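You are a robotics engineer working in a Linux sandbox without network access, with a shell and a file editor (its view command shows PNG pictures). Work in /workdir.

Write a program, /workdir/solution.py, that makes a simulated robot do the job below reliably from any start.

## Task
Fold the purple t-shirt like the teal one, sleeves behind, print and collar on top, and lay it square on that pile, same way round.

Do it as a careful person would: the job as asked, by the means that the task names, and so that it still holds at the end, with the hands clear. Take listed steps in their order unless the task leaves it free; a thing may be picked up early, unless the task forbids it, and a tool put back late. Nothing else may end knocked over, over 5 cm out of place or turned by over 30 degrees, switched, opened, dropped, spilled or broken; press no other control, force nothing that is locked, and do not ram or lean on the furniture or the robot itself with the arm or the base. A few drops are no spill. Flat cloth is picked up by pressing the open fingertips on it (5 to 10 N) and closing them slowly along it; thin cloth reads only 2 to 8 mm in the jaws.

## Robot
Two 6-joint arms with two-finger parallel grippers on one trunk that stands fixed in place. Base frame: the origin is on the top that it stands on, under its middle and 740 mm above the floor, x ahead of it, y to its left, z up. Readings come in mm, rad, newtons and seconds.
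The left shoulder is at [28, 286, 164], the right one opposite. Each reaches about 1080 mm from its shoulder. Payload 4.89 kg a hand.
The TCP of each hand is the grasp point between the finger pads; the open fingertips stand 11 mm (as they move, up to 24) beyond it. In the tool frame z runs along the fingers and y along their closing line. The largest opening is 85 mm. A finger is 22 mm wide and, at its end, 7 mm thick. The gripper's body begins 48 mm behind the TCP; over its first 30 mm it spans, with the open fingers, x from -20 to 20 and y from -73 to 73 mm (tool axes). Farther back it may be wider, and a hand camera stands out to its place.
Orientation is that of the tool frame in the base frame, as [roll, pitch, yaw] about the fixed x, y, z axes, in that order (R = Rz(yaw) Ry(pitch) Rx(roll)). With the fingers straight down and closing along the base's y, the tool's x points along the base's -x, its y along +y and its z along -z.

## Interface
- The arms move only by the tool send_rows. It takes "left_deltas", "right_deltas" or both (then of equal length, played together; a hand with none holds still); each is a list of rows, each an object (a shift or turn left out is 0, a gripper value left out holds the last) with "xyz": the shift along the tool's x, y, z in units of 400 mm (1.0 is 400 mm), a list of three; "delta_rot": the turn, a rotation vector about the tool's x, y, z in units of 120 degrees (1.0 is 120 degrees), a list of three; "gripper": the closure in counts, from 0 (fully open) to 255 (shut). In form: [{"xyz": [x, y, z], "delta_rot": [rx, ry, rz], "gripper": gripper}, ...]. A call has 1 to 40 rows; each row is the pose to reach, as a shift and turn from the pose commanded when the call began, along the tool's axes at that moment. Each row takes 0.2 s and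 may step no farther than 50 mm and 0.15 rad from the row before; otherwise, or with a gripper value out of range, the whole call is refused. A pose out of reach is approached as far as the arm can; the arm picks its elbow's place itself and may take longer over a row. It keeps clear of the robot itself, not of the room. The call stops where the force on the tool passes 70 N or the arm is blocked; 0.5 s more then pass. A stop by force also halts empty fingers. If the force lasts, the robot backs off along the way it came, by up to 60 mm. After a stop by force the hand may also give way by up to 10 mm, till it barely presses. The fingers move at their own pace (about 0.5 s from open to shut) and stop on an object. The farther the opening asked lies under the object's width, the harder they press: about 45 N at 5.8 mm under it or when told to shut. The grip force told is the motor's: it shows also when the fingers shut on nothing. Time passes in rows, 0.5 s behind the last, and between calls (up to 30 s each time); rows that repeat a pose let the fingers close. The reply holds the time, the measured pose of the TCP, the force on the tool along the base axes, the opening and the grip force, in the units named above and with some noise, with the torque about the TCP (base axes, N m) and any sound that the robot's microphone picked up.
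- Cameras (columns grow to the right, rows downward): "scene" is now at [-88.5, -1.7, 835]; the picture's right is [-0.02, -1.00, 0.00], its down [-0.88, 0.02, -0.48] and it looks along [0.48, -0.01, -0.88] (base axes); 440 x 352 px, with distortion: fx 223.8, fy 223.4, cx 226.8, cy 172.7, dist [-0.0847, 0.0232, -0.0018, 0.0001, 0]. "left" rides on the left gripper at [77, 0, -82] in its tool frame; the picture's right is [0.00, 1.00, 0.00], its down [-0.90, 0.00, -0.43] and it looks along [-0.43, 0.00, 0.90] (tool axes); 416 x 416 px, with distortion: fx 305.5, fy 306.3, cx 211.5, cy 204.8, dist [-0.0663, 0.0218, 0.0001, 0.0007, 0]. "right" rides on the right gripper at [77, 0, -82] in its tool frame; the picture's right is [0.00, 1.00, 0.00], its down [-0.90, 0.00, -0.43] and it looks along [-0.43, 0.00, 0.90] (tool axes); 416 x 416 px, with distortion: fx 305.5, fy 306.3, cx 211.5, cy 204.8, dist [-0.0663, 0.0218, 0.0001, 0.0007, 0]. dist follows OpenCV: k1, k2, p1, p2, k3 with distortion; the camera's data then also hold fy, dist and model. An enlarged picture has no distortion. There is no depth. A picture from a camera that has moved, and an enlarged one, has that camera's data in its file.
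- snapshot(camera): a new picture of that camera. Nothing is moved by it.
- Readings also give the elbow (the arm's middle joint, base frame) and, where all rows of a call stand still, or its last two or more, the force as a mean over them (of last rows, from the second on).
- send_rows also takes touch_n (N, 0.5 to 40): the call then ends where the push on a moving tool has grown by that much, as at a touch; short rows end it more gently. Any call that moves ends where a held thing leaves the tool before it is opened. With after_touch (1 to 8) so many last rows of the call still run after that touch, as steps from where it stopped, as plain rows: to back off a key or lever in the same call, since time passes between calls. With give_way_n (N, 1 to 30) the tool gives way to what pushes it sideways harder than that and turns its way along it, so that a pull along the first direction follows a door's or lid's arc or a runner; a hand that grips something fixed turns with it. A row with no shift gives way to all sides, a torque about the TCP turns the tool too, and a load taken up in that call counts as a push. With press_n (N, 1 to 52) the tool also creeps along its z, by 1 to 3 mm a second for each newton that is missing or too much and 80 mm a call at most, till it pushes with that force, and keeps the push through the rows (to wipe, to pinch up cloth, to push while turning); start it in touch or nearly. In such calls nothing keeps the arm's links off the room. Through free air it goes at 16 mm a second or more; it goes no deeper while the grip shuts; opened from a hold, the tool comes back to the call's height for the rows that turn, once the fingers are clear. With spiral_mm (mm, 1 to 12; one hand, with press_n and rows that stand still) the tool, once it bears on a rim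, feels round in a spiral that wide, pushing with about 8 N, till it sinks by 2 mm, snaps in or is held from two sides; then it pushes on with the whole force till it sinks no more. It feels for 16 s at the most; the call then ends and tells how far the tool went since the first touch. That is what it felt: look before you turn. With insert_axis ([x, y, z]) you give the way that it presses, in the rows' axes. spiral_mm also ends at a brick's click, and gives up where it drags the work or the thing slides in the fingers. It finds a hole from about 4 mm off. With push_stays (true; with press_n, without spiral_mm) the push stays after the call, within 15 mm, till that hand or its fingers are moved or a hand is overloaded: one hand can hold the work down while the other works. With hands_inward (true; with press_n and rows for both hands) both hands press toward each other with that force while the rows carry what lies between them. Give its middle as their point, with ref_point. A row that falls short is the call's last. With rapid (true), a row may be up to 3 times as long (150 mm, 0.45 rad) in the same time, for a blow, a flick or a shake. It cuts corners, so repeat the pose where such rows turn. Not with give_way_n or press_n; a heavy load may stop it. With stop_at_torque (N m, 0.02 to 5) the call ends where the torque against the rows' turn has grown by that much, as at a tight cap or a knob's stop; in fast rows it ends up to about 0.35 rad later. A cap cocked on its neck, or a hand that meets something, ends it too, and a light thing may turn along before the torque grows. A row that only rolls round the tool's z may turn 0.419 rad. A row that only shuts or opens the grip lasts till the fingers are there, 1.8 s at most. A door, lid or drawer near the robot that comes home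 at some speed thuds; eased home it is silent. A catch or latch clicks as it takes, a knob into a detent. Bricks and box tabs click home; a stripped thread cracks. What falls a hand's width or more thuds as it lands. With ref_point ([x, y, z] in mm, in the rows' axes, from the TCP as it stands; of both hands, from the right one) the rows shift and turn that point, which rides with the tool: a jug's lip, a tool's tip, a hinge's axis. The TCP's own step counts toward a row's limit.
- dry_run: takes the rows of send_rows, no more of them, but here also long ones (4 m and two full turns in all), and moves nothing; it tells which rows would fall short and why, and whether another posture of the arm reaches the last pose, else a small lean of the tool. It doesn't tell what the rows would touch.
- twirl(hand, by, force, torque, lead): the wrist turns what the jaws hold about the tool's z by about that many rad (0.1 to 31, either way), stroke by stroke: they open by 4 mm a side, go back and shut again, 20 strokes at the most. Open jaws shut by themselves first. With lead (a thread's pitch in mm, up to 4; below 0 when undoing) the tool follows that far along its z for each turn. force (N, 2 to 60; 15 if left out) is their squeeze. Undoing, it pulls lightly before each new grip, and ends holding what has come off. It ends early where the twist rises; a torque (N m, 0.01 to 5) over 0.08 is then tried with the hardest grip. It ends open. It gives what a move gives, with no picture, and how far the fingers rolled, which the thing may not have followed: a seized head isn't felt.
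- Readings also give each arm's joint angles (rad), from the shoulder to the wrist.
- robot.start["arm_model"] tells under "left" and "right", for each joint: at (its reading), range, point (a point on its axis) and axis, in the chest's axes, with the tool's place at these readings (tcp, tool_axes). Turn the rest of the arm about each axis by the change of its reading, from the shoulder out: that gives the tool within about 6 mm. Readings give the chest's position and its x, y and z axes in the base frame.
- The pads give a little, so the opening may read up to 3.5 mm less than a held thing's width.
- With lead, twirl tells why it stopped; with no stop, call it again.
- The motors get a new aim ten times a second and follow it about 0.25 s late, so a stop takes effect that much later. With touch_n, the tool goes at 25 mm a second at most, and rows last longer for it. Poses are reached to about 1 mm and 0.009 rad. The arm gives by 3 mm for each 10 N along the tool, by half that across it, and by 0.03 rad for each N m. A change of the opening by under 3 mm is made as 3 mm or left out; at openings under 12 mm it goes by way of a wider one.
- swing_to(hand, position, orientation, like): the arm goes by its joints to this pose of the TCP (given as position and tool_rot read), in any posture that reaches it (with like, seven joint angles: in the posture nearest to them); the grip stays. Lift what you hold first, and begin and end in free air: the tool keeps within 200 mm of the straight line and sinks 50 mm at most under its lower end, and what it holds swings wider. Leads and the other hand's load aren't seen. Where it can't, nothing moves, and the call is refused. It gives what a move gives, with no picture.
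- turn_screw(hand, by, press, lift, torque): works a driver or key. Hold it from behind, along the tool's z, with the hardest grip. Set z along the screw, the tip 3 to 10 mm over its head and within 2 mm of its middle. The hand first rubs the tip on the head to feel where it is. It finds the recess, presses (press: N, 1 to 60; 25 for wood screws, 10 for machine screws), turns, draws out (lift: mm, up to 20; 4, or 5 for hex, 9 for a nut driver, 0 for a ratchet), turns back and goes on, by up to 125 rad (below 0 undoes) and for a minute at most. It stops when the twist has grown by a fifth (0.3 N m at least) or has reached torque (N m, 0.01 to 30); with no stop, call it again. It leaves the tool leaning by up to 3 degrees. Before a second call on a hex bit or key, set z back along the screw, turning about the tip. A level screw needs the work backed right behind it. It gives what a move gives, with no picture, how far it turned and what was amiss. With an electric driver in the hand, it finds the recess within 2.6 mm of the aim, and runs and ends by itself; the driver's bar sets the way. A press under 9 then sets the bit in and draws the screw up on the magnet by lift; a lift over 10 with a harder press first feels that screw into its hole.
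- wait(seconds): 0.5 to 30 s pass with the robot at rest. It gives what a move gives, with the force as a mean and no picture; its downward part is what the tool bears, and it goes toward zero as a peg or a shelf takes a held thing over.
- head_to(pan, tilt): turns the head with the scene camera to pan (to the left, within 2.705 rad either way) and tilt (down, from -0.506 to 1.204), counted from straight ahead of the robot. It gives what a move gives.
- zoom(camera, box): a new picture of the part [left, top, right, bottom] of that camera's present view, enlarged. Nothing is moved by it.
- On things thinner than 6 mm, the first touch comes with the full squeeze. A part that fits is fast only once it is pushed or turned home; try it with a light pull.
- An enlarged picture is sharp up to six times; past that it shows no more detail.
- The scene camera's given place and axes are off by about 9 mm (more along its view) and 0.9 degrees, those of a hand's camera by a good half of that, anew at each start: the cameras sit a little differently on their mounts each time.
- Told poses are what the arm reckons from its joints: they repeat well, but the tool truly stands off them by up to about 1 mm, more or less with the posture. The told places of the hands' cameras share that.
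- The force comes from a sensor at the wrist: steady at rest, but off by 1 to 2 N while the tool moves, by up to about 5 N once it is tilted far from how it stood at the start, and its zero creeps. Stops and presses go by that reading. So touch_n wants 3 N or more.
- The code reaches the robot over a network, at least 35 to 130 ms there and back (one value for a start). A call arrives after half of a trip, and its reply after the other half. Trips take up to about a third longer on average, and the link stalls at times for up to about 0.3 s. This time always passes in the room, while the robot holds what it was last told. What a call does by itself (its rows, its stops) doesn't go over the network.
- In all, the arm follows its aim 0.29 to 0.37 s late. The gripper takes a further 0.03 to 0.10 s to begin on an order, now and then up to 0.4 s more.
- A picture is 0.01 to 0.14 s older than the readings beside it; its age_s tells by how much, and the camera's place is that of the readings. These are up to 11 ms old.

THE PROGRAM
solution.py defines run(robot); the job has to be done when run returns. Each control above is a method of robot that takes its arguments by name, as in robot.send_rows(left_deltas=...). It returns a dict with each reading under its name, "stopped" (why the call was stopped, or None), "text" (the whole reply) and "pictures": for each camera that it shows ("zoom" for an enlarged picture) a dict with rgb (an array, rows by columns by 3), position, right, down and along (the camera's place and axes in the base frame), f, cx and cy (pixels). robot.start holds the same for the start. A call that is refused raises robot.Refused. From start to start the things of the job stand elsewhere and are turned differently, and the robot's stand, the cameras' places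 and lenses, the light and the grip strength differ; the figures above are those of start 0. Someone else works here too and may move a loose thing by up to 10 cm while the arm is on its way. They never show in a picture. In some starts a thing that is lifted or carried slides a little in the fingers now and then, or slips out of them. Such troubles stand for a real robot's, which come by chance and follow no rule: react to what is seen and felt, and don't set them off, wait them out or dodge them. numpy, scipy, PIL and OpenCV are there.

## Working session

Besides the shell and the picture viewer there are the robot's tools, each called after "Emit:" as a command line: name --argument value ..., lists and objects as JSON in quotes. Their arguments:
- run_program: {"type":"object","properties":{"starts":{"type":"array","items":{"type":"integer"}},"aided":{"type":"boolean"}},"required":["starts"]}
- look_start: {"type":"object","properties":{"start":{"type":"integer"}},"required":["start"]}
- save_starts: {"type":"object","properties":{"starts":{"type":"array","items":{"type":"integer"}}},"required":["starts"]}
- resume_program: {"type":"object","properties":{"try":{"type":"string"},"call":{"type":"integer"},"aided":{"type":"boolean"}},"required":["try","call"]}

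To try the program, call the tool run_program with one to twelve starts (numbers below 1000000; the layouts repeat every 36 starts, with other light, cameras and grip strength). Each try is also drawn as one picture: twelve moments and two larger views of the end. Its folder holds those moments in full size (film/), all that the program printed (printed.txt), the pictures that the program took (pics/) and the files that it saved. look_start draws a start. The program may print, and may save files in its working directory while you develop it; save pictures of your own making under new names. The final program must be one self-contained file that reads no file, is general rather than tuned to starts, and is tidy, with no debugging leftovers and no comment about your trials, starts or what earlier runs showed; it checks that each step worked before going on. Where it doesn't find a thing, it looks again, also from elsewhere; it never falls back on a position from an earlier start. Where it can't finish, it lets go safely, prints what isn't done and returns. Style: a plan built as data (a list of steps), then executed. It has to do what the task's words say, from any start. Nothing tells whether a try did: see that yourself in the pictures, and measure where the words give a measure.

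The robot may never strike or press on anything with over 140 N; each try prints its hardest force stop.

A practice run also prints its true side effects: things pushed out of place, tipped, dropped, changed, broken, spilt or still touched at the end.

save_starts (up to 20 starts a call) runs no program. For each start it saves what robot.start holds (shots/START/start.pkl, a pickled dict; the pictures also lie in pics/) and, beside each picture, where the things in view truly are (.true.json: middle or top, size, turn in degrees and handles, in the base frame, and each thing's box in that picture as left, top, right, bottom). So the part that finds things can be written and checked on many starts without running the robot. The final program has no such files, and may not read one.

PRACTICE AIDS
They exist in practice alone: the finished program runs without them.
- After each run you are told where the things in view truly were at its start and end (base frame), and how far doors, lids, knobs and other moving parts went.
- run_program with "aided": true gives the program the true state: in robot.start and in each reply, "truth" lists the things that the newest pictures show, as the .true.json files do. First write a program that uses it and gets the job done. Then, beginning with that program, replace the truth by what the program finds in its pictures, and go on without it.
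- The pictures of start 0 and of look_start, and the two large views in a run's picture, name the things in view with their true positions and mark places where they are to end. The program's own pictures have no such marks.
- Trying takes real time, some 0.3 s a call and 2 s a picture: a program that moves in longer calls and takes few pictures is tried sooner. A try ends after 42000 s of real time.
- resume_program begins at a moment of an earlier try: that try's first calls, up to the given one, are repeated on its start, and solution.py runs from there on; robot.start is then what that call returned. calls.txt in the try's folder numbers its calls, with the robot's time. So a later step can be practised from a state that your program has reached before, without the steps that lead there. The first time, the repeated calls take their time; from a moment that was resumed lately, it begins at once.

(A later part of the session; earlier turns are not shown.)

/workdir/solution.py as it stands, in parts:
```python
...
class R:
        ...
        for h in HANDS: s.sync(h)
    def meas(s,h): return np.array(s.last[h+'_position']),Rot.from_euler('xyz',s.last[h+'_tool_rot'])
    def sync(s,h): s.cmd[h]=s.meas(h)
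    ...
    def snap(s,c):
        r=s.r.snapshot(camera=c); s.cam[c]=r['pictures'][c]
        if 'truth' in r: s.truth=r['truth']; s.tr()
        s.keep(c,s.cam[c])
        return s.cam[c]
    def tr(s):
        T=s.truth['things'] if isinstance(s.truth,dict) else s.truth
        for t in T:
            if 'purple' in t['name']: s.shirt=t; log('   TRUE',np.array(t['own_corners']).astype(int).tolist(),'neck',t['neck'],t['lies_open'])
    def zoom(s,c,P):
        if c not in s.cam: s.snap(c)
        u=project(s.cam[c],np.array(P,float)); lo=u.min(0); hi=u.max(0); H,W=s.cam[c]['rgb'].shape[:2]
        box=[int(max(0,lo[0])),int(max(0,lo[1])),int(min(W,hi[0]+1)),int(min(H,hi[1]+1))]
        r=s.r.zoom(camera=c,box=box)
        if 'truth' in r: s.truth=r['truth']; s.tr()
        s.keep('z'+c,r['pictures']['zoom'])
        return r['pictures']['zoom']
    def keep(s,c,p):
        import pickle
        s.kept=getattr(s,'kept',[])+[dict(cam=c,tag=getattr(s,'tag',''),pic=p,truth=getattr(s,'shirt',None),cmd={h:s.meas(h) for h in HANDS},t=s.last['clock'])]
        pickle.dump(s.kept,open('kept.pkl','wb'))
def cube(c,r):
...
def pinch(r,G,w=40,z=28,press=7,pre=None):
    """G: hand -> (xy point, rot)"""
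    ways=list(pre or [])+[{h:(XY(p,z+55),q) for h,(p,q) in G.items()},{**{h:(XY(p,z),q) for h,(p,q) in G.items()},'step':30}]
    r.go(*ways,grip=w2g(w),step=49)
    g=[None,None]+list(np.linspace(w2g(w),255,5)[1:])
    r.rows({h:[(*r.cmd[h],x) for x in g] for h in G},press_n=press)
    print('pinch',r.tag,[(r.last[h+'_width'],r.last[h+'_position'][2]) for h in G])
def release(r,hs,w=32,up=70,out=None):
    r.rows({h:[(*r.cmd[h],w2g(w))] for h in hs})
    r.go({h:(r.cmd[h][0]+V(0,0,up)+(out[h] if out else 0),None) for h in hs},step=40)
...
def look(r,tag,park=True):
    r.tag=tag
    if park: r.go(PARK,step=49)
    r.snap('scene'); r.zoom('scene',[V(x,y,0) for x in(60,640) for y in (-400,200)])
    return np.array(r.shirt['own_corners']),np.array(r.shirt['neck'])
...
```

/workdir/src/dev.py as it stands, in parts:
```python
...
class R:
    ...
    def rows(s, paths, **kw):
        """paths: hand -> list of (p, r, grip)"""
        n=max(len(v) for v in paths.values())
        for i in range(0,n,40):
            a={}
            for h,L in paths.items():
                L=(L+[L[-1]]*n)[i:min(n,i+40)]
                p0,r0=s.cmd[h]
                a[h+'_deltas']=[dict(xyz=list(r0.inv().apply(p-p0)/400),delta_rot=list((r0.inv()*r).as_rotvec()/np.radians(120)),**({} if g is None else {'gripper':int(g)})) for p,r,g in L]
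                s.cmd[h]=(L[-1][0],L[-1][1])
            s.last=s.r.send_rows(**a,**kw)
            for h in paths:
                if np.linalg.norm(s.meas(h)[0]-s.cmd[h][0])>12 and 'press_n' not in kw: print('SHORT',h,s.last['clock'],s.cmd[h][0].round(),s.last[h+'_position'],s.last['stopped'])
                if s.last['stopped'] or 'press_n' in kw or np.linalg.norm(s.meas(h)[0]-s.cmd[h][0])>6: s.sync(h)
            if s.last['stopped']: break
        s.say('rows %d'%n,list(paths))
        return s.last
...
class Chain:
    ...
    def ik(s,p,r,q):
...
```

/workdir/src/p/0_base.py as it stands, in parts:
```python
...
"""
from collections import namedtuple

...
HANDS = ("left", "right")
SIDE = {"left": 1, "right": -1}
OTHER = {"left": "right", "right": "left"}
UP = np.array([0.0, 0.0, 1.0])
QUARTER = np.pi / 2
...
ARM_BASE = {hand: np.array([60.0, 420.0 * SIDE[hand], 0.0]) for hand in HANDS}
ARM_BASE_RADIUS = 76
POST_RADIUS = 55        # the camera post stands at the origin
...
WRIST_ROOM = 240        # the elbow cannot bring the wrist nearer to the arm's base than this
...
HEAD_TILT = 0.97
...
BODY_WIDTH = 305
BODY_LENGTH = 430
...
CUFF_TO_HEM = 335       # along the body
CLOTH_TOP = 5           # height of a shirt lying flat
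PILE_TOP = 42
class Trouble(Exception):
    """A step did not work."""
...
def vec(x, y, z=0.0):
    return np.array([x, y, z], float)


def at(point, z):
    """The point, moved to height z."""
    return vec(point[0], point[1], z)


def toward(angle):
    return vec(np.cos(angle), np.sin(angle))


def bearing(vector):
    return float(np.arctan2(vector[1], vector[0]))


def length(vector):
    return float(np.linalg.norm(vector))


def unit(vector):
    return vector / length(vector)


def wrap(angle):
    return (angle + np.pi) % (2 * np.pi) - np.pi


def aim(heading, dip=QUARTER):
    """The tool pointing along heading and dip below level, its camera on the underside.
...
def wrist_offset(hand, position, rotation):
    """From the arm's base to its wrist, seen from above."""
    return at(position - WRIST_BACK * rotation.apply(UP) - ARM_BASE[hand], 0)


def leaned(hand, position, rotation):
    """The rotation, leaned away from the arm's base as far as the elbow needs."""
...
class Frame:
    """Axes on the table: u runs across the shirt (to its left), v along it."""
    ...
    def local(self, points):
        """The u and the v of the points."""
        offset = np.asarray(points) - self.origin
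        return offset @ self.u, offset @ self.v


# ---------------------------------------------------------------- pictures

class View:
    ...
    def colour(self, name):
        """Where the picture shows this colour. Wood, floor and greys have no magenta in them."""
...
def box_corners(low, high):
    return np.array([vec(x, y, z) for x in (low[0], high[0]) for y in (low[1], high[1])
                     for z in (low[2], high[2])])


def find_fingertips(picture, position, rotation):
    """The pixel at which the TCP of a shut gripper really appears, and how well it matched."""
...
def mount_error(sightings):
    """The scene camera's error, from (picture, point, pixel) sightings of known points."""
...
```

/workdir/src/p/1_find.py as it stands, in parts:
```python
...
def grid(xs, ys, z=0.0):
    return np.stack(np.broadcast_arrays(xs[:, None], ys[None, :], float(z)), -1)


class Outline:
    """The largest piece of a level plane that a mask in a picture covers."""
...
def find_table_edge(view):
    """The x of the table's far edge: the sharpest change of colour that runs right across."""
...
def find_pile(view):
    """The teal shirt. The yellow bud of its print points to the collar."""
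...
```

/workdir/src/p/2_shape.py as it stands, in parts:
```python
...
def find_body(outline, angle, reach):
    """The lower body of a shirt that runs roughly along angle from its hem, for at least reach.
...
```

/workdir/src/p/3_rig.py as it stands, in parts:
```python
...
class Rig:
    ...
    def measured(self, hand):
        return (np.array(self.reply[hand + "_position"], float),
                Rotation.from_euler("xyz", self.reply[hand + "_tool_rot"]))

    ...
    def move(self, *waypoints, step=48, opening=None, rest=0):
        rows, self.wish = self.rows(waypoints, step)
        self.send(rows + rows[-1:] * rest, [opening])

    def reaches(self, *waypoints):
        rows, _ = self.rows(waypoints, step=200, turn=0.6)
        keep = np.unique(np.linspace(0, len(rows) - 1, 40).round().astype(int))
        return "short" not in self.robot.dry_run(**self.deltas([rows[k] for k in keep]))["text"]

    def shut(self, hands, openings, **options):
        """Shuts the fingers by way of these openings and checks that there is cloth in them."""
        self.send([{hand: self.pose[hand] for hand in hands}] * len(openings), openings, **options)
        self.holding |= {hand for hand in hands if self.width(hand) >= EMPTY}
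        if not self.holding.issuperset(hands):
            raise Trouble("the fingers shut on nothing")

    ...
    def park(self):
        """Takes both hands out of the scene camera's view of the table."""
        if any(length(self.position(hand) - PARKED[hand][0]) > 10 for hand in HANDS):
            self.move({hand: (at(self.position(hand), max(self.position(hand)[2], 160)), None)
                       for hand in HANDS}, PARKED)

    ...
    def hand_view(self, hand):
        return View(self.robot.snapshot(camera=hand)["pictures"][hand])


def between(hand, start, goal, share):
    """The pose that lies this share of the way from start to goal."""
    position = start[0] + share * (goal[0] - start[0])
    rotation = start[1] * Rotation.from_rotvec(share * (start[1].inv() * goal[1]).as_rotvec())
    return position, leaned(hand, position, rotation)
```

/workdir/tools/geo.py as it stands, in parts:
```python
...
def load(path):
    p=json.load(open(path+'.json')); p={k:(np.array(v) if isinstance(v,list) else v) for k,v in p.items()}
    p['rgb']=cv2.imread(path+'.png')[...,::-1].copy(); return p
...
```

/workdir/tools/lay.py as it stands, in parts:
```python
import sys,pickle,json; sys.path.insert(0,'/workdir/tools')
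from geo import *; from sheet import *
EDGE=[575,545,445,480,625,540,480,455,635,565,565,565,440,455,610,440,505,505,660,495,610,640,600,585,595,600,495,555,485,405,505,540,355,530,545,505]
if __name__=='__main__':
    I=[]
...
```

```bash
cd /workdir && cat > src/p/4_moves.py <<'EOF'

# ---------------------------------------------------------------- ways of handling cloth

FINGERTIPS = 24  # beyond the TCP


def grip_options(hand, point, closing):
    """(awkwardness, rotation) for each way to pinch at point with the fingers closing along closing."""
    options = []
    outward = unit(at(point - ARM_BASE[hand], 0))
    for heading in (closing + QUARTER, closing - QUARTER):
        for tilt in (0, 0.13, -0.13, 0.26, -0.26, 0.39, -0.39, 0.52, -0.52):
            rotation = aim(heading, QUARTER + tilt)
            if length(wrist_offset(hand, point - FINGERTIPS * rotation.apply(UP), rotation)) > WRIST_ROOM - 8:
                options.append((4 * abs(tilt) - 0.8 * toward(heading) @ outward, rotation))
    return options


class Hold:
    """Cloth in the fingers. Its paths are lists of ({hand: place of the fingertips}, turn)."""

    def __init__(self, rig, rotations):
        self.rig, self.rotations = rig, rotations
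        self.hands = list(rotations)

    def waypoints(self, path):
        waypoints = []
        for places, turn in path:
            waypoints.append({})
            for hand, place in places.items():
                rotation = Rotation.from_euler("z", turn) * self.rotations[hand]
                fingers = leaned(hand, place - FINGERTIPS * rotation.apply(UP), rotation).apply(UP)
                corner = 11 * length(fingers[:2]) * UP
                waypoints[-1][hand] = place - FINGERTIPS * fingers + corner, rotation
        return waypoints

    def follow(self, path, **options):
        self.rig.move(*self.waypoints(path), **options)


def pick_up(rig, grips, opening, path):
    """Pinches at grips, {hand: (point, closing direction)}, in a way that can follow the path."""
    points = {hand: point for hand, (point, _) in grips.items()}
    approach = [({hand: point + rise * UP for hand, point in points.items()}, 0) for rise in (90, 0)]
    choices = itertools.product(*(grip_options(hand, *grip) for hand, grip in grips.items()))
    for choice in sorted(choices, key=lambda choice: sum(option[0] for option in choice))[:40]:
        hold = Hold(rig, {hand: option[1] for hand, option in zip(grips, choice)})
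        if rig.reaches(*hold.waypoints(approach + path)):
            hold.follow(approach, opening=opening)
            rig.pinch(hold.hands, opening)
            return hold
    raise Trouble("the hands cannot get at the cloth")


def fold_path(starts, ends, rise=0.7):
    """Carries each hand over in an arc that is a little flatter than the cloth would allow."""
    path = []
    for angle in np.linspace(0, np.pi, 11)[1:]:
        path.append(({hand: start + (ends[hand] - start) * (1 - np.cos(angle)) / 2
                      + UP * rise * np.sin(angle) * length(ends[hand] - start) / 2
                      for hand, start in starts.items()}, 0))
    return path


def trailing_curve(hanging, drag):
    """(distance still to go, height) for laying down hanging cloth so that it trails.

    Along a parabola the cloth settles with no slack; the drag on top of that pulls it smooth.
    """
    return [(hanging * share ** 2 + drag * share, hanging * share)
            for share in (1.06, 0.98, 0.88, 0.75, 0.6, 0.45, 0.3, 0.15, 0)]


def clear_of_bases(point):
    """The point, moved out of the way of the arms' bases."""
    for base in ARM_BASE.values():
        offset = at(point - base, 0)
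        point = point + unit(offset) * max(0, ARM_BASE_RADIUS + 85 - length(offset))
    return point


def choose_site(edge, pile):
    """Where the shirt can lie flat, face down: a frame from the middle of its hem to its collar."""
    half = [(0, 0), (75, 0), (152, 0), (152, 70), (152, 140), (152, 210), (152, 270), (200, 245),
            (222, 290), (245, 335), (190, 365), (132, 395), (52, 430)]
    shape = np.array(half + [(-u, v) for u, v in half[1:]], float)
    natural = 0.0 if pile.frame.v[0] < 0 else np.pi
    best = None
    for angle in natural + np.radians(np.arange(-20, 21, 4)):
        origins = grid(np.arange(60.0, edge - 50, 8), np.arange(-240.0, 241, 8)).reshape(-1, 1, 3)
        points = origins + shape[:, :1] * toward(angle + QUARTER) + shape[:, 1:] * toward(angle)
        u, v = pile.frame.local(points)
        on_pile = np.minimum(pile.width / 2 - np.abs(u), pile.length / 2 - np.abs(v)) + 30
        crowding = [(points[..., 0] - edge + 15, 1), (on_pile, 4), (np.abs(points[..., 1]) - 400, 2),
                    (POST_RADIUS + 45 - np.linalg.norm(points, axis=-1), 30)]
        crowding += [(ARM_BASE_RADIUS + 80 - np.linalg.norm(points - base, axis=-1), 5)
                     for base in ARM_BASE.values()]
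        cost = sum(weight * np.maximum(depth, 0).sum(1) for depth, weight in crowding)
        cost += 200 * abs(angle - natural) + 0.1 * np.linalg.norm(points.mean(1) - vec(390, 0), axis=-1)
        if best is None or cost.min() < best[0]:
            best = cost.min(), Frame(origins[cost.argmin(), 0], angle)
    return best[1]

EOF
cat > src/p/5_steps.py <<'EOF'

# ---------------------------------------------------------------- the steps

class Job:
    """What is known of the table, and the steps that work on it."""

    def __init__(self, robot):
        self.rig = Rig(robot)
        self.edge = self.pile = self.site = None
        self.side = {}  # for each hand, the sign of the site's u on its side

    def shirt(self, height=CLOTH_TOP):
        """Clears the view and finds the shirt's outline."""
        self.rig.park()
        view = self.rig.look(vec(0, -450), vec(self.edge + 40, 450))
        rough = Outline(view, view.colour("purple"), height, "purple shirt")
        view = self.rig.look(rough.cells.min(0) - 30, rough.cells.max(0) + 30)
        return Outline(view, view.colour("purple"), height, "purple shirt")

    def look_at_pile(self):
        view = self.rig.look(vec(-100, -560), vec(self.edge, 560))
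        rough = Outline(view, view.colour("teal"), PILE_TOP, "teal shirt")
        self.pile = find_pile(self.rig.look(rough.cells.min(0) - 50, rough.cells.max(0) + 50))

    def calibrate(self):
        """Finds how the scene camera sits on its mount, by showing it the fingertips."""
        rig = self.rig
        rig.robot.head_to(pan=0.0, tilt=HEAD_TILT)
        rig.head = rig.robot.snapshot(camera="scene")["pictures"]["scene"]
        sightings = []
        for x, y, heading in ((430, 200, QUARTER), (220, 130, 2.2)):
            rig.move({hand: (vec(x, y * SIDE[hand], 170), aim(-heading * SIDE[hand], 0.8)) for hand in HANDS},
                     opening=0, rest=1)
            for hand in HANDS:
                position, rotation = rig.measured(hand)
                picture = rig.zoom(box_corners(position - 70, position + 70))
                pixel, match = find_fingertips(picture, position, rotation)
                if match > 0.6:
                    sightings.append((picture, position, pixel))
        if len(sightings) < 3:
            raise Trouble("the scene camera does not show the fingertips")
        rig.error = mount_error(sightings)

    def survey(self):
        self.rig.park()
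        self.edge = find_table_edge(self.rig.look(vec(240, -300), vec(770, 300)))
        self.look_at_pile()
        self.site = choose_site(self.edge, self.pile)
        self.side = {hand: SIDE[hand] * int(np.sign(self.site.u[1])) for hand in HANDS}

    def lay_out(self):
        """Stretches the shirt between its sleeves and lays it out, the hem toward the site's collar end."""
        rig, site = self.rig, self.site
        holder, taker = sorted(HANDS, key=lambda hand: -rig.position(hand)[2])
        span = length(rig.position(holder) - rig.position(taker)) - 5
        room = (self.edge - 55 - site.origin[0]) / site.v[0] - 152 * abs(site.u[0]) if site.v[0] > 0 else 400
        end = min(room, 400) - CUFF_TO_HEM
        curve = [(max(end + ahead, 15), FINGERTIPS + max(height, 55))
                 for ahead, height in trailing_curve(CUFF_TO_HEM, 70)]
        rotations = {holder: rig.wish[holder], taker: aim(site.angle - self.side[taker] * QUARTER, 1.4)}
        middle, start = (rig.position(holder) + rig.position(taker)) / 2, site.point(0, *curve[0])
        waypoints = []
        for share in (1 / 3, 2 / 3):
            half = 0.45 * span * (self.side[taker] * site.u * np.sin(share * QUARTER) - UP * np.cos(share * QUARTER))
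            centre = middle + share * (start - middle)
            turning = between(taker, rig.pose[taker], (centre + half, rotations[taker]), share)[1]
            waypoints.append({holder: (centre - half, None), taker: (centre + half, turning)})
        laying = [{hand: (clear_of_bases(site.point(self.side[hand] * span / 2, v, z)), rotations[hand])
                   for hand in HANDS} for v, z in curve]
        rig.move(*waypoints, laying[0], rest=3)
        rig.move(*laying[1:], step=40)
        rig.release(HANDS, 50)

    def turn_over(self):
        """Lifts the shirt by the corners of its hem and lays it on its face, on the site."""
        site = self.site
        body = find_body(self.shirt(), site.angle + np.pi, 120)
        width = length(body.corners[1] - body.corners[-1])
        if abs(width - BODY_WIDTH) > 25:
            raise Trouble("the hem does not lie flat")
        frame = body.frame
        grips = {hand: (at(body.corners[-side] + 10 * frame.v + 14 * side * frame.u, 4), frame.angle)
                 for hand, side in self.side.items()}
        turn = wrap(site.angle + np.pi - frame.angle)

        def across(v, z):
            return {hand: site.point(side * (width / 2 - 14), v, z) for hand, side in self.side.items()}, turn

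        hem = site.local(frame.origin)[1]
        lifting = [across(hem - 50, 170), across(hem - 90, 330), across(hem - 60, 460)]
        laying = [across(22 + ahead, 8 + height) for ahead, height in trailing_curve(BODY_LENGTH - 20, 60)]
        hold = pick_up(self.rig, grips, 36, lifting + laying)
        hold.follow(lifting + laying[:1], rest=3)
        hold.follow(laying[1:], step=40)
        self.after_lay(hold)

    def after_lay(self, hold):
        self.rig.release(HANDS, 32)

    def sleeve_grip(self, outline, body, side):
        u, v = body.frame.local(outline.cells)
        reach = np.where((v > 240) & (v < 390), side * u - 0.3 * v, -np.inf)
        tip = reach > reach.max() - 22
        return u[tip].mean(), v[tip].mean()

    def fold_sides(self):
        outline = self.shirt()
        body = find_body(outline, self.site.angle, 200)

    def fold_hem(self):
        """Folds the hem up to the shoulders."""
        outline = self.shirt(8)
        body = find_body(outline, self.site.angle, 330)
        frame = body.frame
        top = min(frame.local(outline.rim)[1].max(), BODY_LENGTH + 10)
        if frame.point(0, top)[0] > self.edge - 10:
            top = BODY_LENGTH
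        crease = top - (self.pile.length + 6)
        starts, ends = {}, {}
        for hand, side in self.side.items():
            u, v = frame.local(body.corners[side])
            u = side * max(side * u - 22, 66)
            starts[hand], ends[hand] = frame.point(u, v + 10, 7), frame.point(u, 2 * crease - v - 45, 22)
        path = fold_path(starts, ends, 0.75)
        hold = pick_up(self.rig, {hand: (start, frame.angle) for hand, start in starts.items()}, 40, path)
        hold.follow(path)
        self.rig.release(HANDS, 36)

    def stack(self):
        """Lifts the packet by its fold and lays it on the pile, which turns the print up."""
        outline = self.shirt(12)
        frame, width, depth = outline.box(self.site.angle)
        grips = {hand: (frame.point(side * 66, 12 - depth / 2, 12), frame.angle) for hand, side in self.side.items()}
        hanging = depth - 35
        lifting = [({hand: frame.point(side * 66, v - depth / 2, z) for hand, side in self.side.items()}, 0)
                   for v, z in ((50, 130), (110, hanging + 90))]

        def laying():
            pile = self.pile.frame
            turn = wrap(pile.angle + np.pi - frame.angle)
            return [({hand: pile.point(-side * 66, 42 - depth / 2 + ahead, PILE_TOP + 12 + height)
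                      for hand, side in self.side.items()}, turn) for ahead, height in trailing_curve(hanging, 30)]

        hold = pick_up(self.rig, grips, 46, lifting + laying())
        hold.follow(lifting, rest=1)
        self.look_at_pile()
        hold.follow(laying()[:1], step=40, rest=3)
        hold.follow(laying()[1:], step=30)
        self.rig.release(HANDS, 46)

EOF
sed -i 's/^from collections import namedtuple/import itertools\nfrom collections import namedtuple/' src/p/0_base.py
cat > src/wrap.py <<'EOF'

# ======== development wrapper ========
import pickle, time, traceback
_out=open('log.txt','w')
def log(*a): print(*a,file=_out,flush=True)
class Spy:
    def __init__(s,robot):
        s._r=robot; s.start=robot.start; s.Refused=robot.Refused; s.tag=''; s.kept=[]; s.t0=time.time(); s.last=robot.start; s.things={}; s.shirt=None; s.note(robot.start)
    def note(s,r):
        T=r.get('truth')
        if T:
            for t in (T['things'] if isinstance(T,dict) else T):
                s.things[t['name']]=t
                if 'purple' in t['name']: s.shirt=t
    def __getattr__(s,name):
        def call(**k):
            r=getattr(s._r,name)(**k); s.note(r)
            if 'left_position' in r: s.last=r
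            if name=='dry_run':
                if 'short' in r['text']: log('   dry:',r['text'][:210].replace('\n',' | '))
            elif name in('snapshot','zoom'):
                for c,p in r['pictures'].items():
                    s.kept.append(dict(cam=('z'+k['camera'] if name=='zoom' else c),tag=s.tag,pic=p,truth=s.shirt,things=dict(s.things),t=s.last['clock'],err=getattr(s,'job',None) and s.job.rig.error,
                        cmd={h:(np.array(s.last[h+'_position']),Rotation.from_euler('xyz',s.last[h+'_tool_rot'])) for h in HANDS}))
            else:
                hs=[h for h in HANDS if h+'_deltas' in k]
                log(s.tag,name,len(k[hs[0]+'_deltas']) if hs else '','P' if 'press_n' in k else '','t',r['clock'],'real',round(time.time()-s.t0),r['stopped'] or '',*[f"{h[0]}{np.round(r[h+'_position']).astype(int).tolist()} w{r[h+'_width']}" for h in hs])
            return r
        return call
    def save(s): pickle.dump(s.kept,open('kept.pkl','wb'))
EOF
cat > exp/f1.py <<'EOF'
STARTS={348:0,293:1,370:4,320:5,359:8,410:9,338:10,295:11,430:14,369:20,340:22,366:23}
class Dev(Job):
    def hang_up(s):
        rig=s.rig; spy=rig.robot
        o=s.shirt(10)
        for dy in (-50,50):
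            rig.move({'right':(at(o.middle,370)+vec(-23,dy),aim(0)),**({'left':(vec(560,300,380),None)} if dy<0 else {})},rest=1,opening=85); rig.hand_view('right')
        c=np.array(spy.shirt['centre']); n=np.array(spy.shirt['neck'])-c
        th=np.arctan2(n[1],n[0])-np.arctan2(-55,25); T=Rotation.from_euler('z',th)
        P=at(c+T.apply(vec(20,107)),3)
        s.H=H=vec(min(370,s.edge-110),-60,620)
        hold=pick_up(rig,{'right':(P,th+0.2+QUARTER)},45,[])
        rig.move({'right':(at(P,220),None)},{'right':(H,aim(0.4)),'left':s.eye(-1.6)},rest=2)
    def eye(s,az,d=330,drop=330):
        q=aim(az,0.55); return s.H-toward(az)*d-drop*UP-q.apply([77,0,-82]),q
    def take_sleeve(s):
        rig=s.rig; spy=rig.robot; H=s.H
        for i in range(2):
            for az in ((-1.6,-2.05,-2.5) if i==0 else (-2.5,-2.05,-1.6)):
                rig.move({'left':s.eye(az)},opening=85,rest=1); rig.hand_view('left')
            rig.look(H-vec(150,170,560),H+vec(150,170,0))
            C=np.array(spy.shirt['own_corners'])
            if MOCK: C=np.array([H,H+vec(0,-50,-450),H+vec(0,0,-450),H])
            d=wrap(bearing(C[2]-C[1])-1.3); log('tips',C[1]-H,C[2]-H,round(d,2))
            if abs(d)<1.3 or i: break
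            rig.move({'right':(H,Rotation.from_euler('z',np.clip(-d+np.sign(d)*0.6,-2,2))*rig.wish['right']),'left':s.eye(-2.5)},rest=4)
        G=C[2]+18*UP; az=-1.84+np.clip(d,-0.5,0.5); q=aim(az,0.55)
        rig.move({'left':(G-toward(az)*90,q)},opening=70,rest=1); rig.hand_view('left')
        if not MOCK: G=np.array(spy.shirt['own_corners'])[2]+18*UP
        rig.move({'left':(G+toward(az)*3,q)},step=35)
        rig.shut(['left'],[0])
    def after_lay(s,hold):
        s.rig.look(vec(60,-400),vec(640,250))
        if s.var: return s.rig.release(HANDS,32)
        for h,side in s.side.items():
            a=s.rig.position(h)-24*UP; b=s.site.point(side*52,22,10)
            hold.follow(fold_path({h:a},{h:b})[1::2],step=30)
            s.rig.release([h],30,{h:(s.site.point(side*170,60,170),None)})
    def fold_sides(s):
        rig=s.rig
        o=s.shirt(); body=find_body(o,s.site.angle,200); F=body.frame; W=91
        log('flat',body.widths.round(),F.origin.round(),round(F.angle,2),[np.round(F.local(c)) for c in body.corners.values()],round(F.local(o.rim)[1].max()))
        def sleeve(side):
            u,v=s.sleeve_grip(o,body,side); log('sleeve',side,round(u),round(v))
            return F.point(u,v,4),F.point(side*(2*W+24)-u,v,16),F.angle+QUARTER
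        def corner(side):
            u,v=F.local(body.corners[side])
            if s.var==2: u-=side*13; return F.point(u,v+10,4),F.point(side*(2*W+8)-u,v+16,11),F.angle
            u-=side*9; return F.point(u,v+15,4),F.point(side*(2*W+20)-u,v+15,11),F.angle+QUARTER
        def do(G,w):
            path=fold_path({h:g[0] for h,g in G.items()},{h:g[1] for h,g in G.items()})
            hold=pick_up(rig,{h:(g[0],g[2]) for h,g in G.items()},w,path)
            hold.follow(path); rig.release(list(G),30); rig.park()
        for h,side in s.side.items():
            if s.var in(0,3): do({h:sleeve(side)},36)
            else:
                try: do({h:corner(side),OTHER[h]:sleeve(side)},32)
                except Trouble as e:
                    log('TROUBLE',e)
                    if 'cannot get' not in str(e): raise
                    do({OTHER[h]:corner(side),h:sleeve(side)},32)
            s.rig.look(vec(60,-400),vec(640,250))
        if s.var==3:
            for h,side in s.side.items(): do({h:corner(side)},28)
    def end(s):
        s.shirt(52)
MOCK=False
def run(robot):
    spy=Spy(robot); job=Dev(spy); spy.job=job
    n=STARTS[int(spy.shirt['centre'][0])]; job.var=list(STARTS.values()).index(n)%4; log('start',n,'var',job.var)
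    try:
        for name in ('calibrate','survey','hang_up','take_sleeve','lay_out','turn_over','fold_sides','fold_hem','stack','end'):
            spy.tag=name; getattr(job,name)(); spy.save()
            if name=='survey': log(job.edge,job.pile.frame.origin.round(),job.site.origin,job.site.angle,job.rig.error.round(3))
    except Exception as e:
        print(name,repr(e)); log(traceback.format_exc())
    spy.save()
EOF
cat > tools/mk.sh <<'EOF'
#!/bin/bash
cd /workdir
if [ "$1" = final ]; then cat src/p/*.py > solution.py; else cat src/p/*.py src/wrap.py exp/$1.py > solution.py; fi
python3 -m py_compile solution.py; wc -l solution.py; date
EOF
tools/mk.sh f1
```

```text
850 solution.py
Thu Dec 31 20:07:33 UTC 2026
```

```bash
cd /workdir && cat > tools/mock.py <<'EOF'
"""Kinematics-only stand-in for the robot with drawn pictures: flags rows that break limits."""
import sys,pickle,json,copy,os,numpy as np,cv2
from scipy.spatial.transform import Rotation as Rot
sys.path.insert(0,'/workdir/tools')
D={}; src=open('/workdir/src/dev.py').read(); os.makedirs('/tmp/mk',exist_ok=True); os.chdir('/tmp/mk'); exec(src,D)
Chain,V,HANDS=D['Chain'],D['V'],D['HANDS']
PILES={0:(256,260,77),1:(305,244,109),2:(125,217,106),3:(292,219,121),4:(259,283,76),5:(287,246,102),6:(216,180,69),7:(222,130,80),8:(283,285,70),9:(240,256,79),10:(286,277,112),11:(265,300,70),12:(207,218,71),13:(205,220,93),14:(314,315,70),15:(200,218,85),16:(303,352,116),17:(319,313,105),18:(269,-278,-121),19:(294,344,73),20:(421,305,89),21:(250,-232,-107),22:(285,262,77),23:(273,276,104),24:(307,328,100),25:(299,276,82),26:(297,379,60),27:(326,311,113),28:(250,330,70),29:(241,245,91),30:(208,208,61),31:(302,304,106),32:(40,216,93),33:(324,418,88),34:(318,381,82),35:(230,201,74)}
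EDGE=[550,562,448,486,634,546,484,460,630,564,610,570,444,462,620,390,508,512,648,504,600,646,605,586,546,600,494,564,484,405,505,540,350,490,564,510]
HALF=[(152,0),(152,270),(200,245),(245,335),(132,395),(52,430)]
class Mock:
    class Refused(Exception): pass
    def __init__(s,n,g):
        s.n=n; s.g=g
        s.start=pickle.load(open(f'/workdir/shots/{n}/start.pkl','rb'))
        s.start['truth']=json.load(open(f'/workdir/shots/{n}/pics/000_scene.true.json'))
        s.C={h:Chain(s.start['arm_model'][h],V(0,0,164)) for h in HANDS}
        s.q={h:s.C[h].at.copy() for h in HANDS}; s.st=copy.deepcopy(s.start); s.t=0; s.w={h:85 for h in HANDS}
        s.pose={h:(np.array(s.st[h+'_position']),Rot.from_euler('xyz',s.st[h+'_tool_rot'])) for h in HANDS}
        t=0.97; s.head=dict(position=V(-90,0,835),right=V(0,-1,0),down=V(-np.sin(t),0,-np.cos(t)),along=V(np.cos(t),0,-np.sin(t)),f=224,cx=220,cy=176,rgb=np.zeros((352,440,3),np.uint8))
    def rep(s,**k):
        for h in HANDS:
            s.st[h+'_position']=list(s.pose[h][0].round(1)); s.st[h+'_tool_rot']=list(s.pose[h][1].as_euler('xyz')); s.st[h+'_width']=max(4.0,s.w[h])
        s.st['clock']=round(s.t,1); s.st['text']=''; s.st['stopped']=None
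        return {**s.st,**k}
    def play(s,k,dry):
        bad=[]; n=0
        for h in HANDS:
            L=k.get(h+'_deltas')
            if not L: continue
            p0,r0=s.pose[h]; pp,rp=p0,r0; n=len(L); assert n<=40; q0=s.q[h]
            for i,row in enumerate(L):
                p=p0+r0.apply(np.array(row['xyz'])*400); r=r0*Rot.from_rotvec(np.array(row['delta_rot'])*np.radians(120))
                if not dry and (np.linalg.norm(p-pp)>50.01 or (rp.inv()*r).magnitude()>0.1501): bad.append(('STEP',h,i))
                q=s.C[h].ik(p,r,q0)
                if q is None: bad.append(('IK',h,i,p.round())); break
                if ((q<s.C[h].lim[:,0]+.02)|(q>s.C[h].lim[:,1]-.02)).any(): bad.append(('LIM',h,i,p.round(),q.round(2)))
                if not dry and np.abs(q-q0).max()>0.6: bad.append(('FAST',h,i,p.round(),(q-q0).round(2)))
                if not dry and 'gripper' in row: assert 0<=row['gripper']<=255; s.w[h]=85*(1-row['gripper']/255)
                q0=q; pp,rp=p,r
            if not dry: s.pose[h]=(p,r); s.q[h]=q0
        return bad,n
    def send_rows(s,**k):
        bad,n=s.play(k,False)
        if bad: print('!!',s.n,s.spy().tag,bad[:2])
        s.t+=0.2*n+0.65
        return s.rep()
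    def dry_run(s,**k):
        bad,_=s.play(k,True); return dict(text='short '+str(bad[0]) if bad else 'every row is in reach',stopped=None)
    def spy(s): return s.g['SPY'][0]
    def draw(s,p):
        g=s.g; v=g['View'](p); im=np.zeros((352,440,3),np.uint8); im[:]=(150,125,105); F=g['Frame']
        def poly(P,c): cv2.fillPoly(im,[(v.pixel(np.array(P))*16).clip(-1e5,1e5).astype(np.int32)],c,cv2.LINE_AA,4)
        def rect(f,u0,u1,v0,v1,z,c): poly([f.point(u0,v0,z),f.point(u1,v0,z),f.point(u1,v1,z),f.point(u0,v1,z)],c)
        rect(F(V(0,0,0),0),-650,650,-150,EDGE[s.n],0,(135,92,60))
        x,y,a=PILES[s.n]; P=F(V(x,y,0),np.radians(a+90)); rect(P,-88,88,-109,109,34,(60,110,110)); rect(P,-30,30,-60,20,42,(190,185,170)); rect(P,-7,7,20,45,42,(180,140,50))
        tag=s.spy().tag; job=s.spy().job; pu=(85,58,100); S=job.site
        if 'turn' in tag: rect(S,-152,152,job.mock_hem-335,job.mock_hem,5,pu) if hasattr(job,'mock_hem') else rect(S,-152,152,50,385,5,pu)
        elif 'side' in tag: poly([S.point(u,w,5) for u,w in HALF+[(-u,w) for u,w in HALF[::-1]]],pu)
        elif 'hem' in tag: rect(S,-92,92,0,430,8,pu)
        elif 'stack' in tag: rect(S,-92,92,205,430,12,pu)
        elif tag in('end','check_pile'): rect(P,-92,92,-112,112,52,pu); rect(P,-30,30,-60,20,62,(190,185,170)); rect(P,-7,7,20,45,62,(180,140,50))
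        else:
            c=[t for t in (s.start['truth']['things'] if isinstance(s.start['truth'],dict) else s.start['truth']) if 'purple' in t['name']][0]['centre']
            rect(F(V(c[0],c[1],0),0),-110,110,-90,90,10,pu)
        for h in HANDS:
            if tag=='calibrate':
                for lo,hi in (((-11,-7,-14),(11,7,24)),((-11,-13,-30),(11,13,6)),((-20,-50,-110),(20,50,-30))):
                    cv2.fillConvexPoly(im,cv2.convexHull(v.pixel(s.pose[h][0]+s.pose[h][1].apply(g['box_corners'](lo,hi))).round().astype(np.int32)),(50,50,50))
        return {**p,'rgb':im}
    def snapshot(s,camera): return s.rep(pictures={camera:s.draw(s.head)})
    def zoom(s,camera,box):
        assert box[2]>box[0] and box[3]>box[1]
        k=min(440/(box[2]-box[0]),352/(box[3]-box[1])); p=dict(s.head)
        p['f']=224*k; p['cx']=220+(220-(box[0]+box[2])/2)*k; p['cy']=176+(176-(box[1]+box[3])/2)*k
        return s.rep(pictures={'zoom':s.draw(p)})
    def __getattr__(s,a): return lambda **k: s.rep()
if __name__=='__main__':
    for n in sys.argv[1:]:
        g={'__name__':'sol'}; exec(open('/workdir/solution.py').read(),g); g['MOCK']=True; g['MOCK_START']=int(n); m=Mock(int(n),g); g['run'](m); print(n,'t',round(m.t))
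EOF
sed -i 's/^class Spy:/SPY=[]\nclass Spy:/; s/s._r=robot; s.start/SPY.append(s); s._r=robot; s.start/' src/wrap.py; tools/mk.sh f1; time python3 tools/mock.py 0 1 4 5; cat /tmp/mk/log.txt
```

```text
851 solution.py
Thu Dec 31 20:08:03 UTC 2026
0 t 120
1 t 117
4 t 115
5 t 140
start 5 var 3
calibrate head_to   t 0 real 0 
calibrate send_rows 13  t 3.2 real 0  l[430, 200, 170] w4.0 r[430, -200, 170] w4.0
calibrate send_rows 6  t 5.1 real 0  l[220, 130, 170] w4.0 r[220, -130, 170] w4.0
survey send_rows 11  t 7.9 real 0  l[560, 170, 380] w4.0 r[560, -170, 380] w4.0
548.0 [287. 246.   0.] [100. -96.   0.] 0.0 [ 0.     0.     0.     0.677 -0.    -1.171]
hang_up send_rows 8  t 10.2 real 0  l[560, 300, 380] w85.0 r[296, -170, 370] w85.0
hang_up send_rows 4  t 11.6 real 0  r[296, -70, 370] w85.0
hang_up send_rows 8  t 13.9 real 0  r[380, -29, 27] w45.0
hang_up send_rows 6 P t 15.7 real 0  r[380, -29, 27] w4.0
hang_up send_rows 16  t 19.6 real 0  l[376, 160, 313] w85.0 r[370, -60, 620] w4.0
take_sleeve send_rows 2  t 20.6 real 0  l[376, 160, 313] w85.0
take_sleeve send_rows 5  t 22.3 real 0  l[471, 135, 313] w85.0
take_sleeve send_rows 5  t 23.9 real 0  l[546, 72, 313] w85.0
tips [   0.  -50. -450.] [   0.    0. -450.] 0.27
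take_sleeve send_rows 8  t 26.2 real 0  l[370, 30, 188] w70.0
take_sleeve send_rows 3  t 27.4 real 0  l[370, -63, 188] w70.0
take_sleeve send_rows 1  t 28.3 real 0  l[370, -63, 188] w4.0
lay_out send_rows 13  t 31.5 real 0  l[609, 118, 379] w4.0 r[609, -310, 379] w4.0
lay_out send_rows 18  t 35.8 real 0  l[158, 118, 79] w4.0 r[167, -300, 79] w4.0
lay_out send_rows 1  t 36.6 real 0  l[158, 118, 79] w50.0 r[167, -300, 79] w50.0
lay_out send_rows 2  t 37.7 real 0  l[158, 118, 159] w50.0 r[167, -300, 159] w50.0
turn_over send_rows 11  t 40.5 real 0  l[560, 170, 380] w50.0 r[560, -170, 380] w50.0
turn_over send_rows 9  t 43.0 real 1  l[474, 41, 28] w36.00000000000001 r[473, -234, 28] w36.00000000000001
turn_over send_rows 6 P t 44.9 real 1  l[474, 41, 28] w4.0 r[473, -234, 28] w4.0
turn_over send_rows 19  t 49.3 real 1  l[646, 42, 467] w4.0 r[646, -234, 467] w4.0
turn_over send_rows 21  t 54.2 real 1  l[122, 42, 32] w4.0 r[123, -229, 34] w4.0
turn_over send_rows 1  t 55.0 real 1  l[122, 42, 32] w32.0 r[123, -229, 34] w32.0
turn_over send_rows 2  t 56.1 real 1  l[122, 42, 112] w32.0 r[123, -229, 114] w32.0
fold_sides send_rows 12  t 59.1 real 1  l[560, 170, 380] w32.0 r[560, -170, 380] w32.0
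flat [305. 305. 305. 306. 305. 305. 305. 305. 306. 305. 306. 308.] [101. -96.   0.] 0.0 [array([151.,  -1.]), array([-152.,    1.])] 428
sleeve 1 222 302
fold_sides send_rows 9  t 61.6 real 1  l[403, 126, 28] w36.00000000000001
fold_sides send_rows 6 P t 63.4 real 1  l[403, 126, 28] w4.0
fold_sides send_rows 10  t 66.1 real 1  l[403, -112, 40] w4.0
fold_sides send_rows 1  t 66.9 real 1  l[403, -112, 40] w29.999999999999996
fold_sides send_rows 2  t 68.0 real 1  l[403, -112, 120] w29.999999999999996
fold_sides send_rows 10  t 70.6 real 1  l[560, 170, 380] w29.999999999999996 r[560, -170, 380] w32.0
sleeve -1 -222 302
fold_sides send_rows 10  t 73.3 real 1  r[404, -318, 28] w36.00000000000001
fold_sides send_rows 6 P t 75.1 real 1  r[404, -318, 28] w4.0
fold_sides send_rows 10  t 77.8 real 1  r[404, -79, 40] w4.0
fold_sides send_rows 1  t 78.6 real 1  r[404, -79, 40] w29.999999999999996
fold_sides send_rows 2  t 79.7 real 1  r[404, -79, 120] w29.999999999999996
fold_sides send_rows 8  t 81.9 real 1  l[560, 170, 380] w29.999999999999996 r[560, -170, 380] w29.999999999999996
fold_sides send_rows 14  t 85.4 real 1  l[116, 46, 28] w28.000000000000004
fold_sides send_rows 6 P t 87.2 real 1  l[116, 46, 28] w4.0
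fold_sides send_rows 10  t 89.9 real 1  l[116, -36, 35] w4.0
fold_sides send_rows 1  t 90.7 real 1  l[116, -36, 35] w29.999999999999996
fold_sides send_rows 2  t 91.8 real 1  l[116, -36, 115] w29.999999999999996
fold_sides send_rows 13  t 95.0 real 1  l[560, 170, 380] w29.999999999999996 r[560, -170, 380] w29.999999999999996
fold_sides send_rows 13  t 98.2 real 1  r[126, -239, 30] w28.000000000000004
fold_sides send_rows 6 P t 100.1 real 1  r[126, -239, 30] w4.0
fold_sides send_rows 10  t 102.8 real 1  r[126, -155, 37] w4.0
fold_sides send_rows 1  t 103.6 real 1  r[126, -155, 37] w29.999999999999996
fold_sides send_rows 2  t 104.6 real 1  r[126, -155, 117] w29.999999999999996
fold_sides send_rows 12  t 107.7 real 1  l[560, 170, 380] w29.999999999999996 r[560, -170, 380] w29.999999999999996
fold_hem send_rows 14  t 111.1 real 1  l[112, -26, 31] w40.0 r[111, -164, 31] w40.0
fold_hem send_rows 6 P t 113.0 real 1  l[112, -26, 31] w4.0 r[111, -164, 31] w4.0
fold_hem send_rows 15  t 116.6 real 1  l[461, -26, 46] w4.0 r[462, -165, 46] w4.0
fold_hem send_rows 1  t 117.5 real 1  l[461, -26, 46] w36.00000000000001 r[462, -165, 46] w36.00000000000001
fold_hem send_rows 2  t 118.5 real 1  l[461, -26, 126] w36.00000000000001 r[462, -165, 126] w36.00000000000001
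stack send_rows 8  t 120.8 real 1  l[560, 170, 380] w36.00000000000001 r[560, -170, 380] w36.00000000000001
stack send_rows 11  t 123.6 real 1  l[316, -30, 36] w46.00000000000001 r[316, -162, 36] w46.00000000000001
stack send_rows 6 P t 125.5 real 1  l[316, -30, 36] w4.0 r[316, -162, 36] w4.0
stack send_rows 8  t 127.7 real 1  l[414, -30, 304] w4.0 r[414, -162, 304] w4.0
stack send_rows 14  t 131.2 real 1  l[105, 266, 282] w4.0 r[130, 145, 279] w4.0
stack send_rows 15  t 134.8 real 1  l[342, 325, 78] w4.0 r[370, 196, 78] w4.0
stack send_rows 1  t 135.7 real 1  l[342, 325, 78] w46.00000000000001 r[370, 196, 78] w46.00000000000001
stack send_rows 2  t 136.7 real 1  l[342, 325, 158] w46.00000000000001 r[370, 196, 158] w46.00000000000001
end send_rows 11  t 139.6 real 1  l[560, 170, 380] w46.00000000000001 r[560, -170, 380] w46.00000000000001
real	0m6.120s
user	0m5.650s
sys	0m0.639s
```

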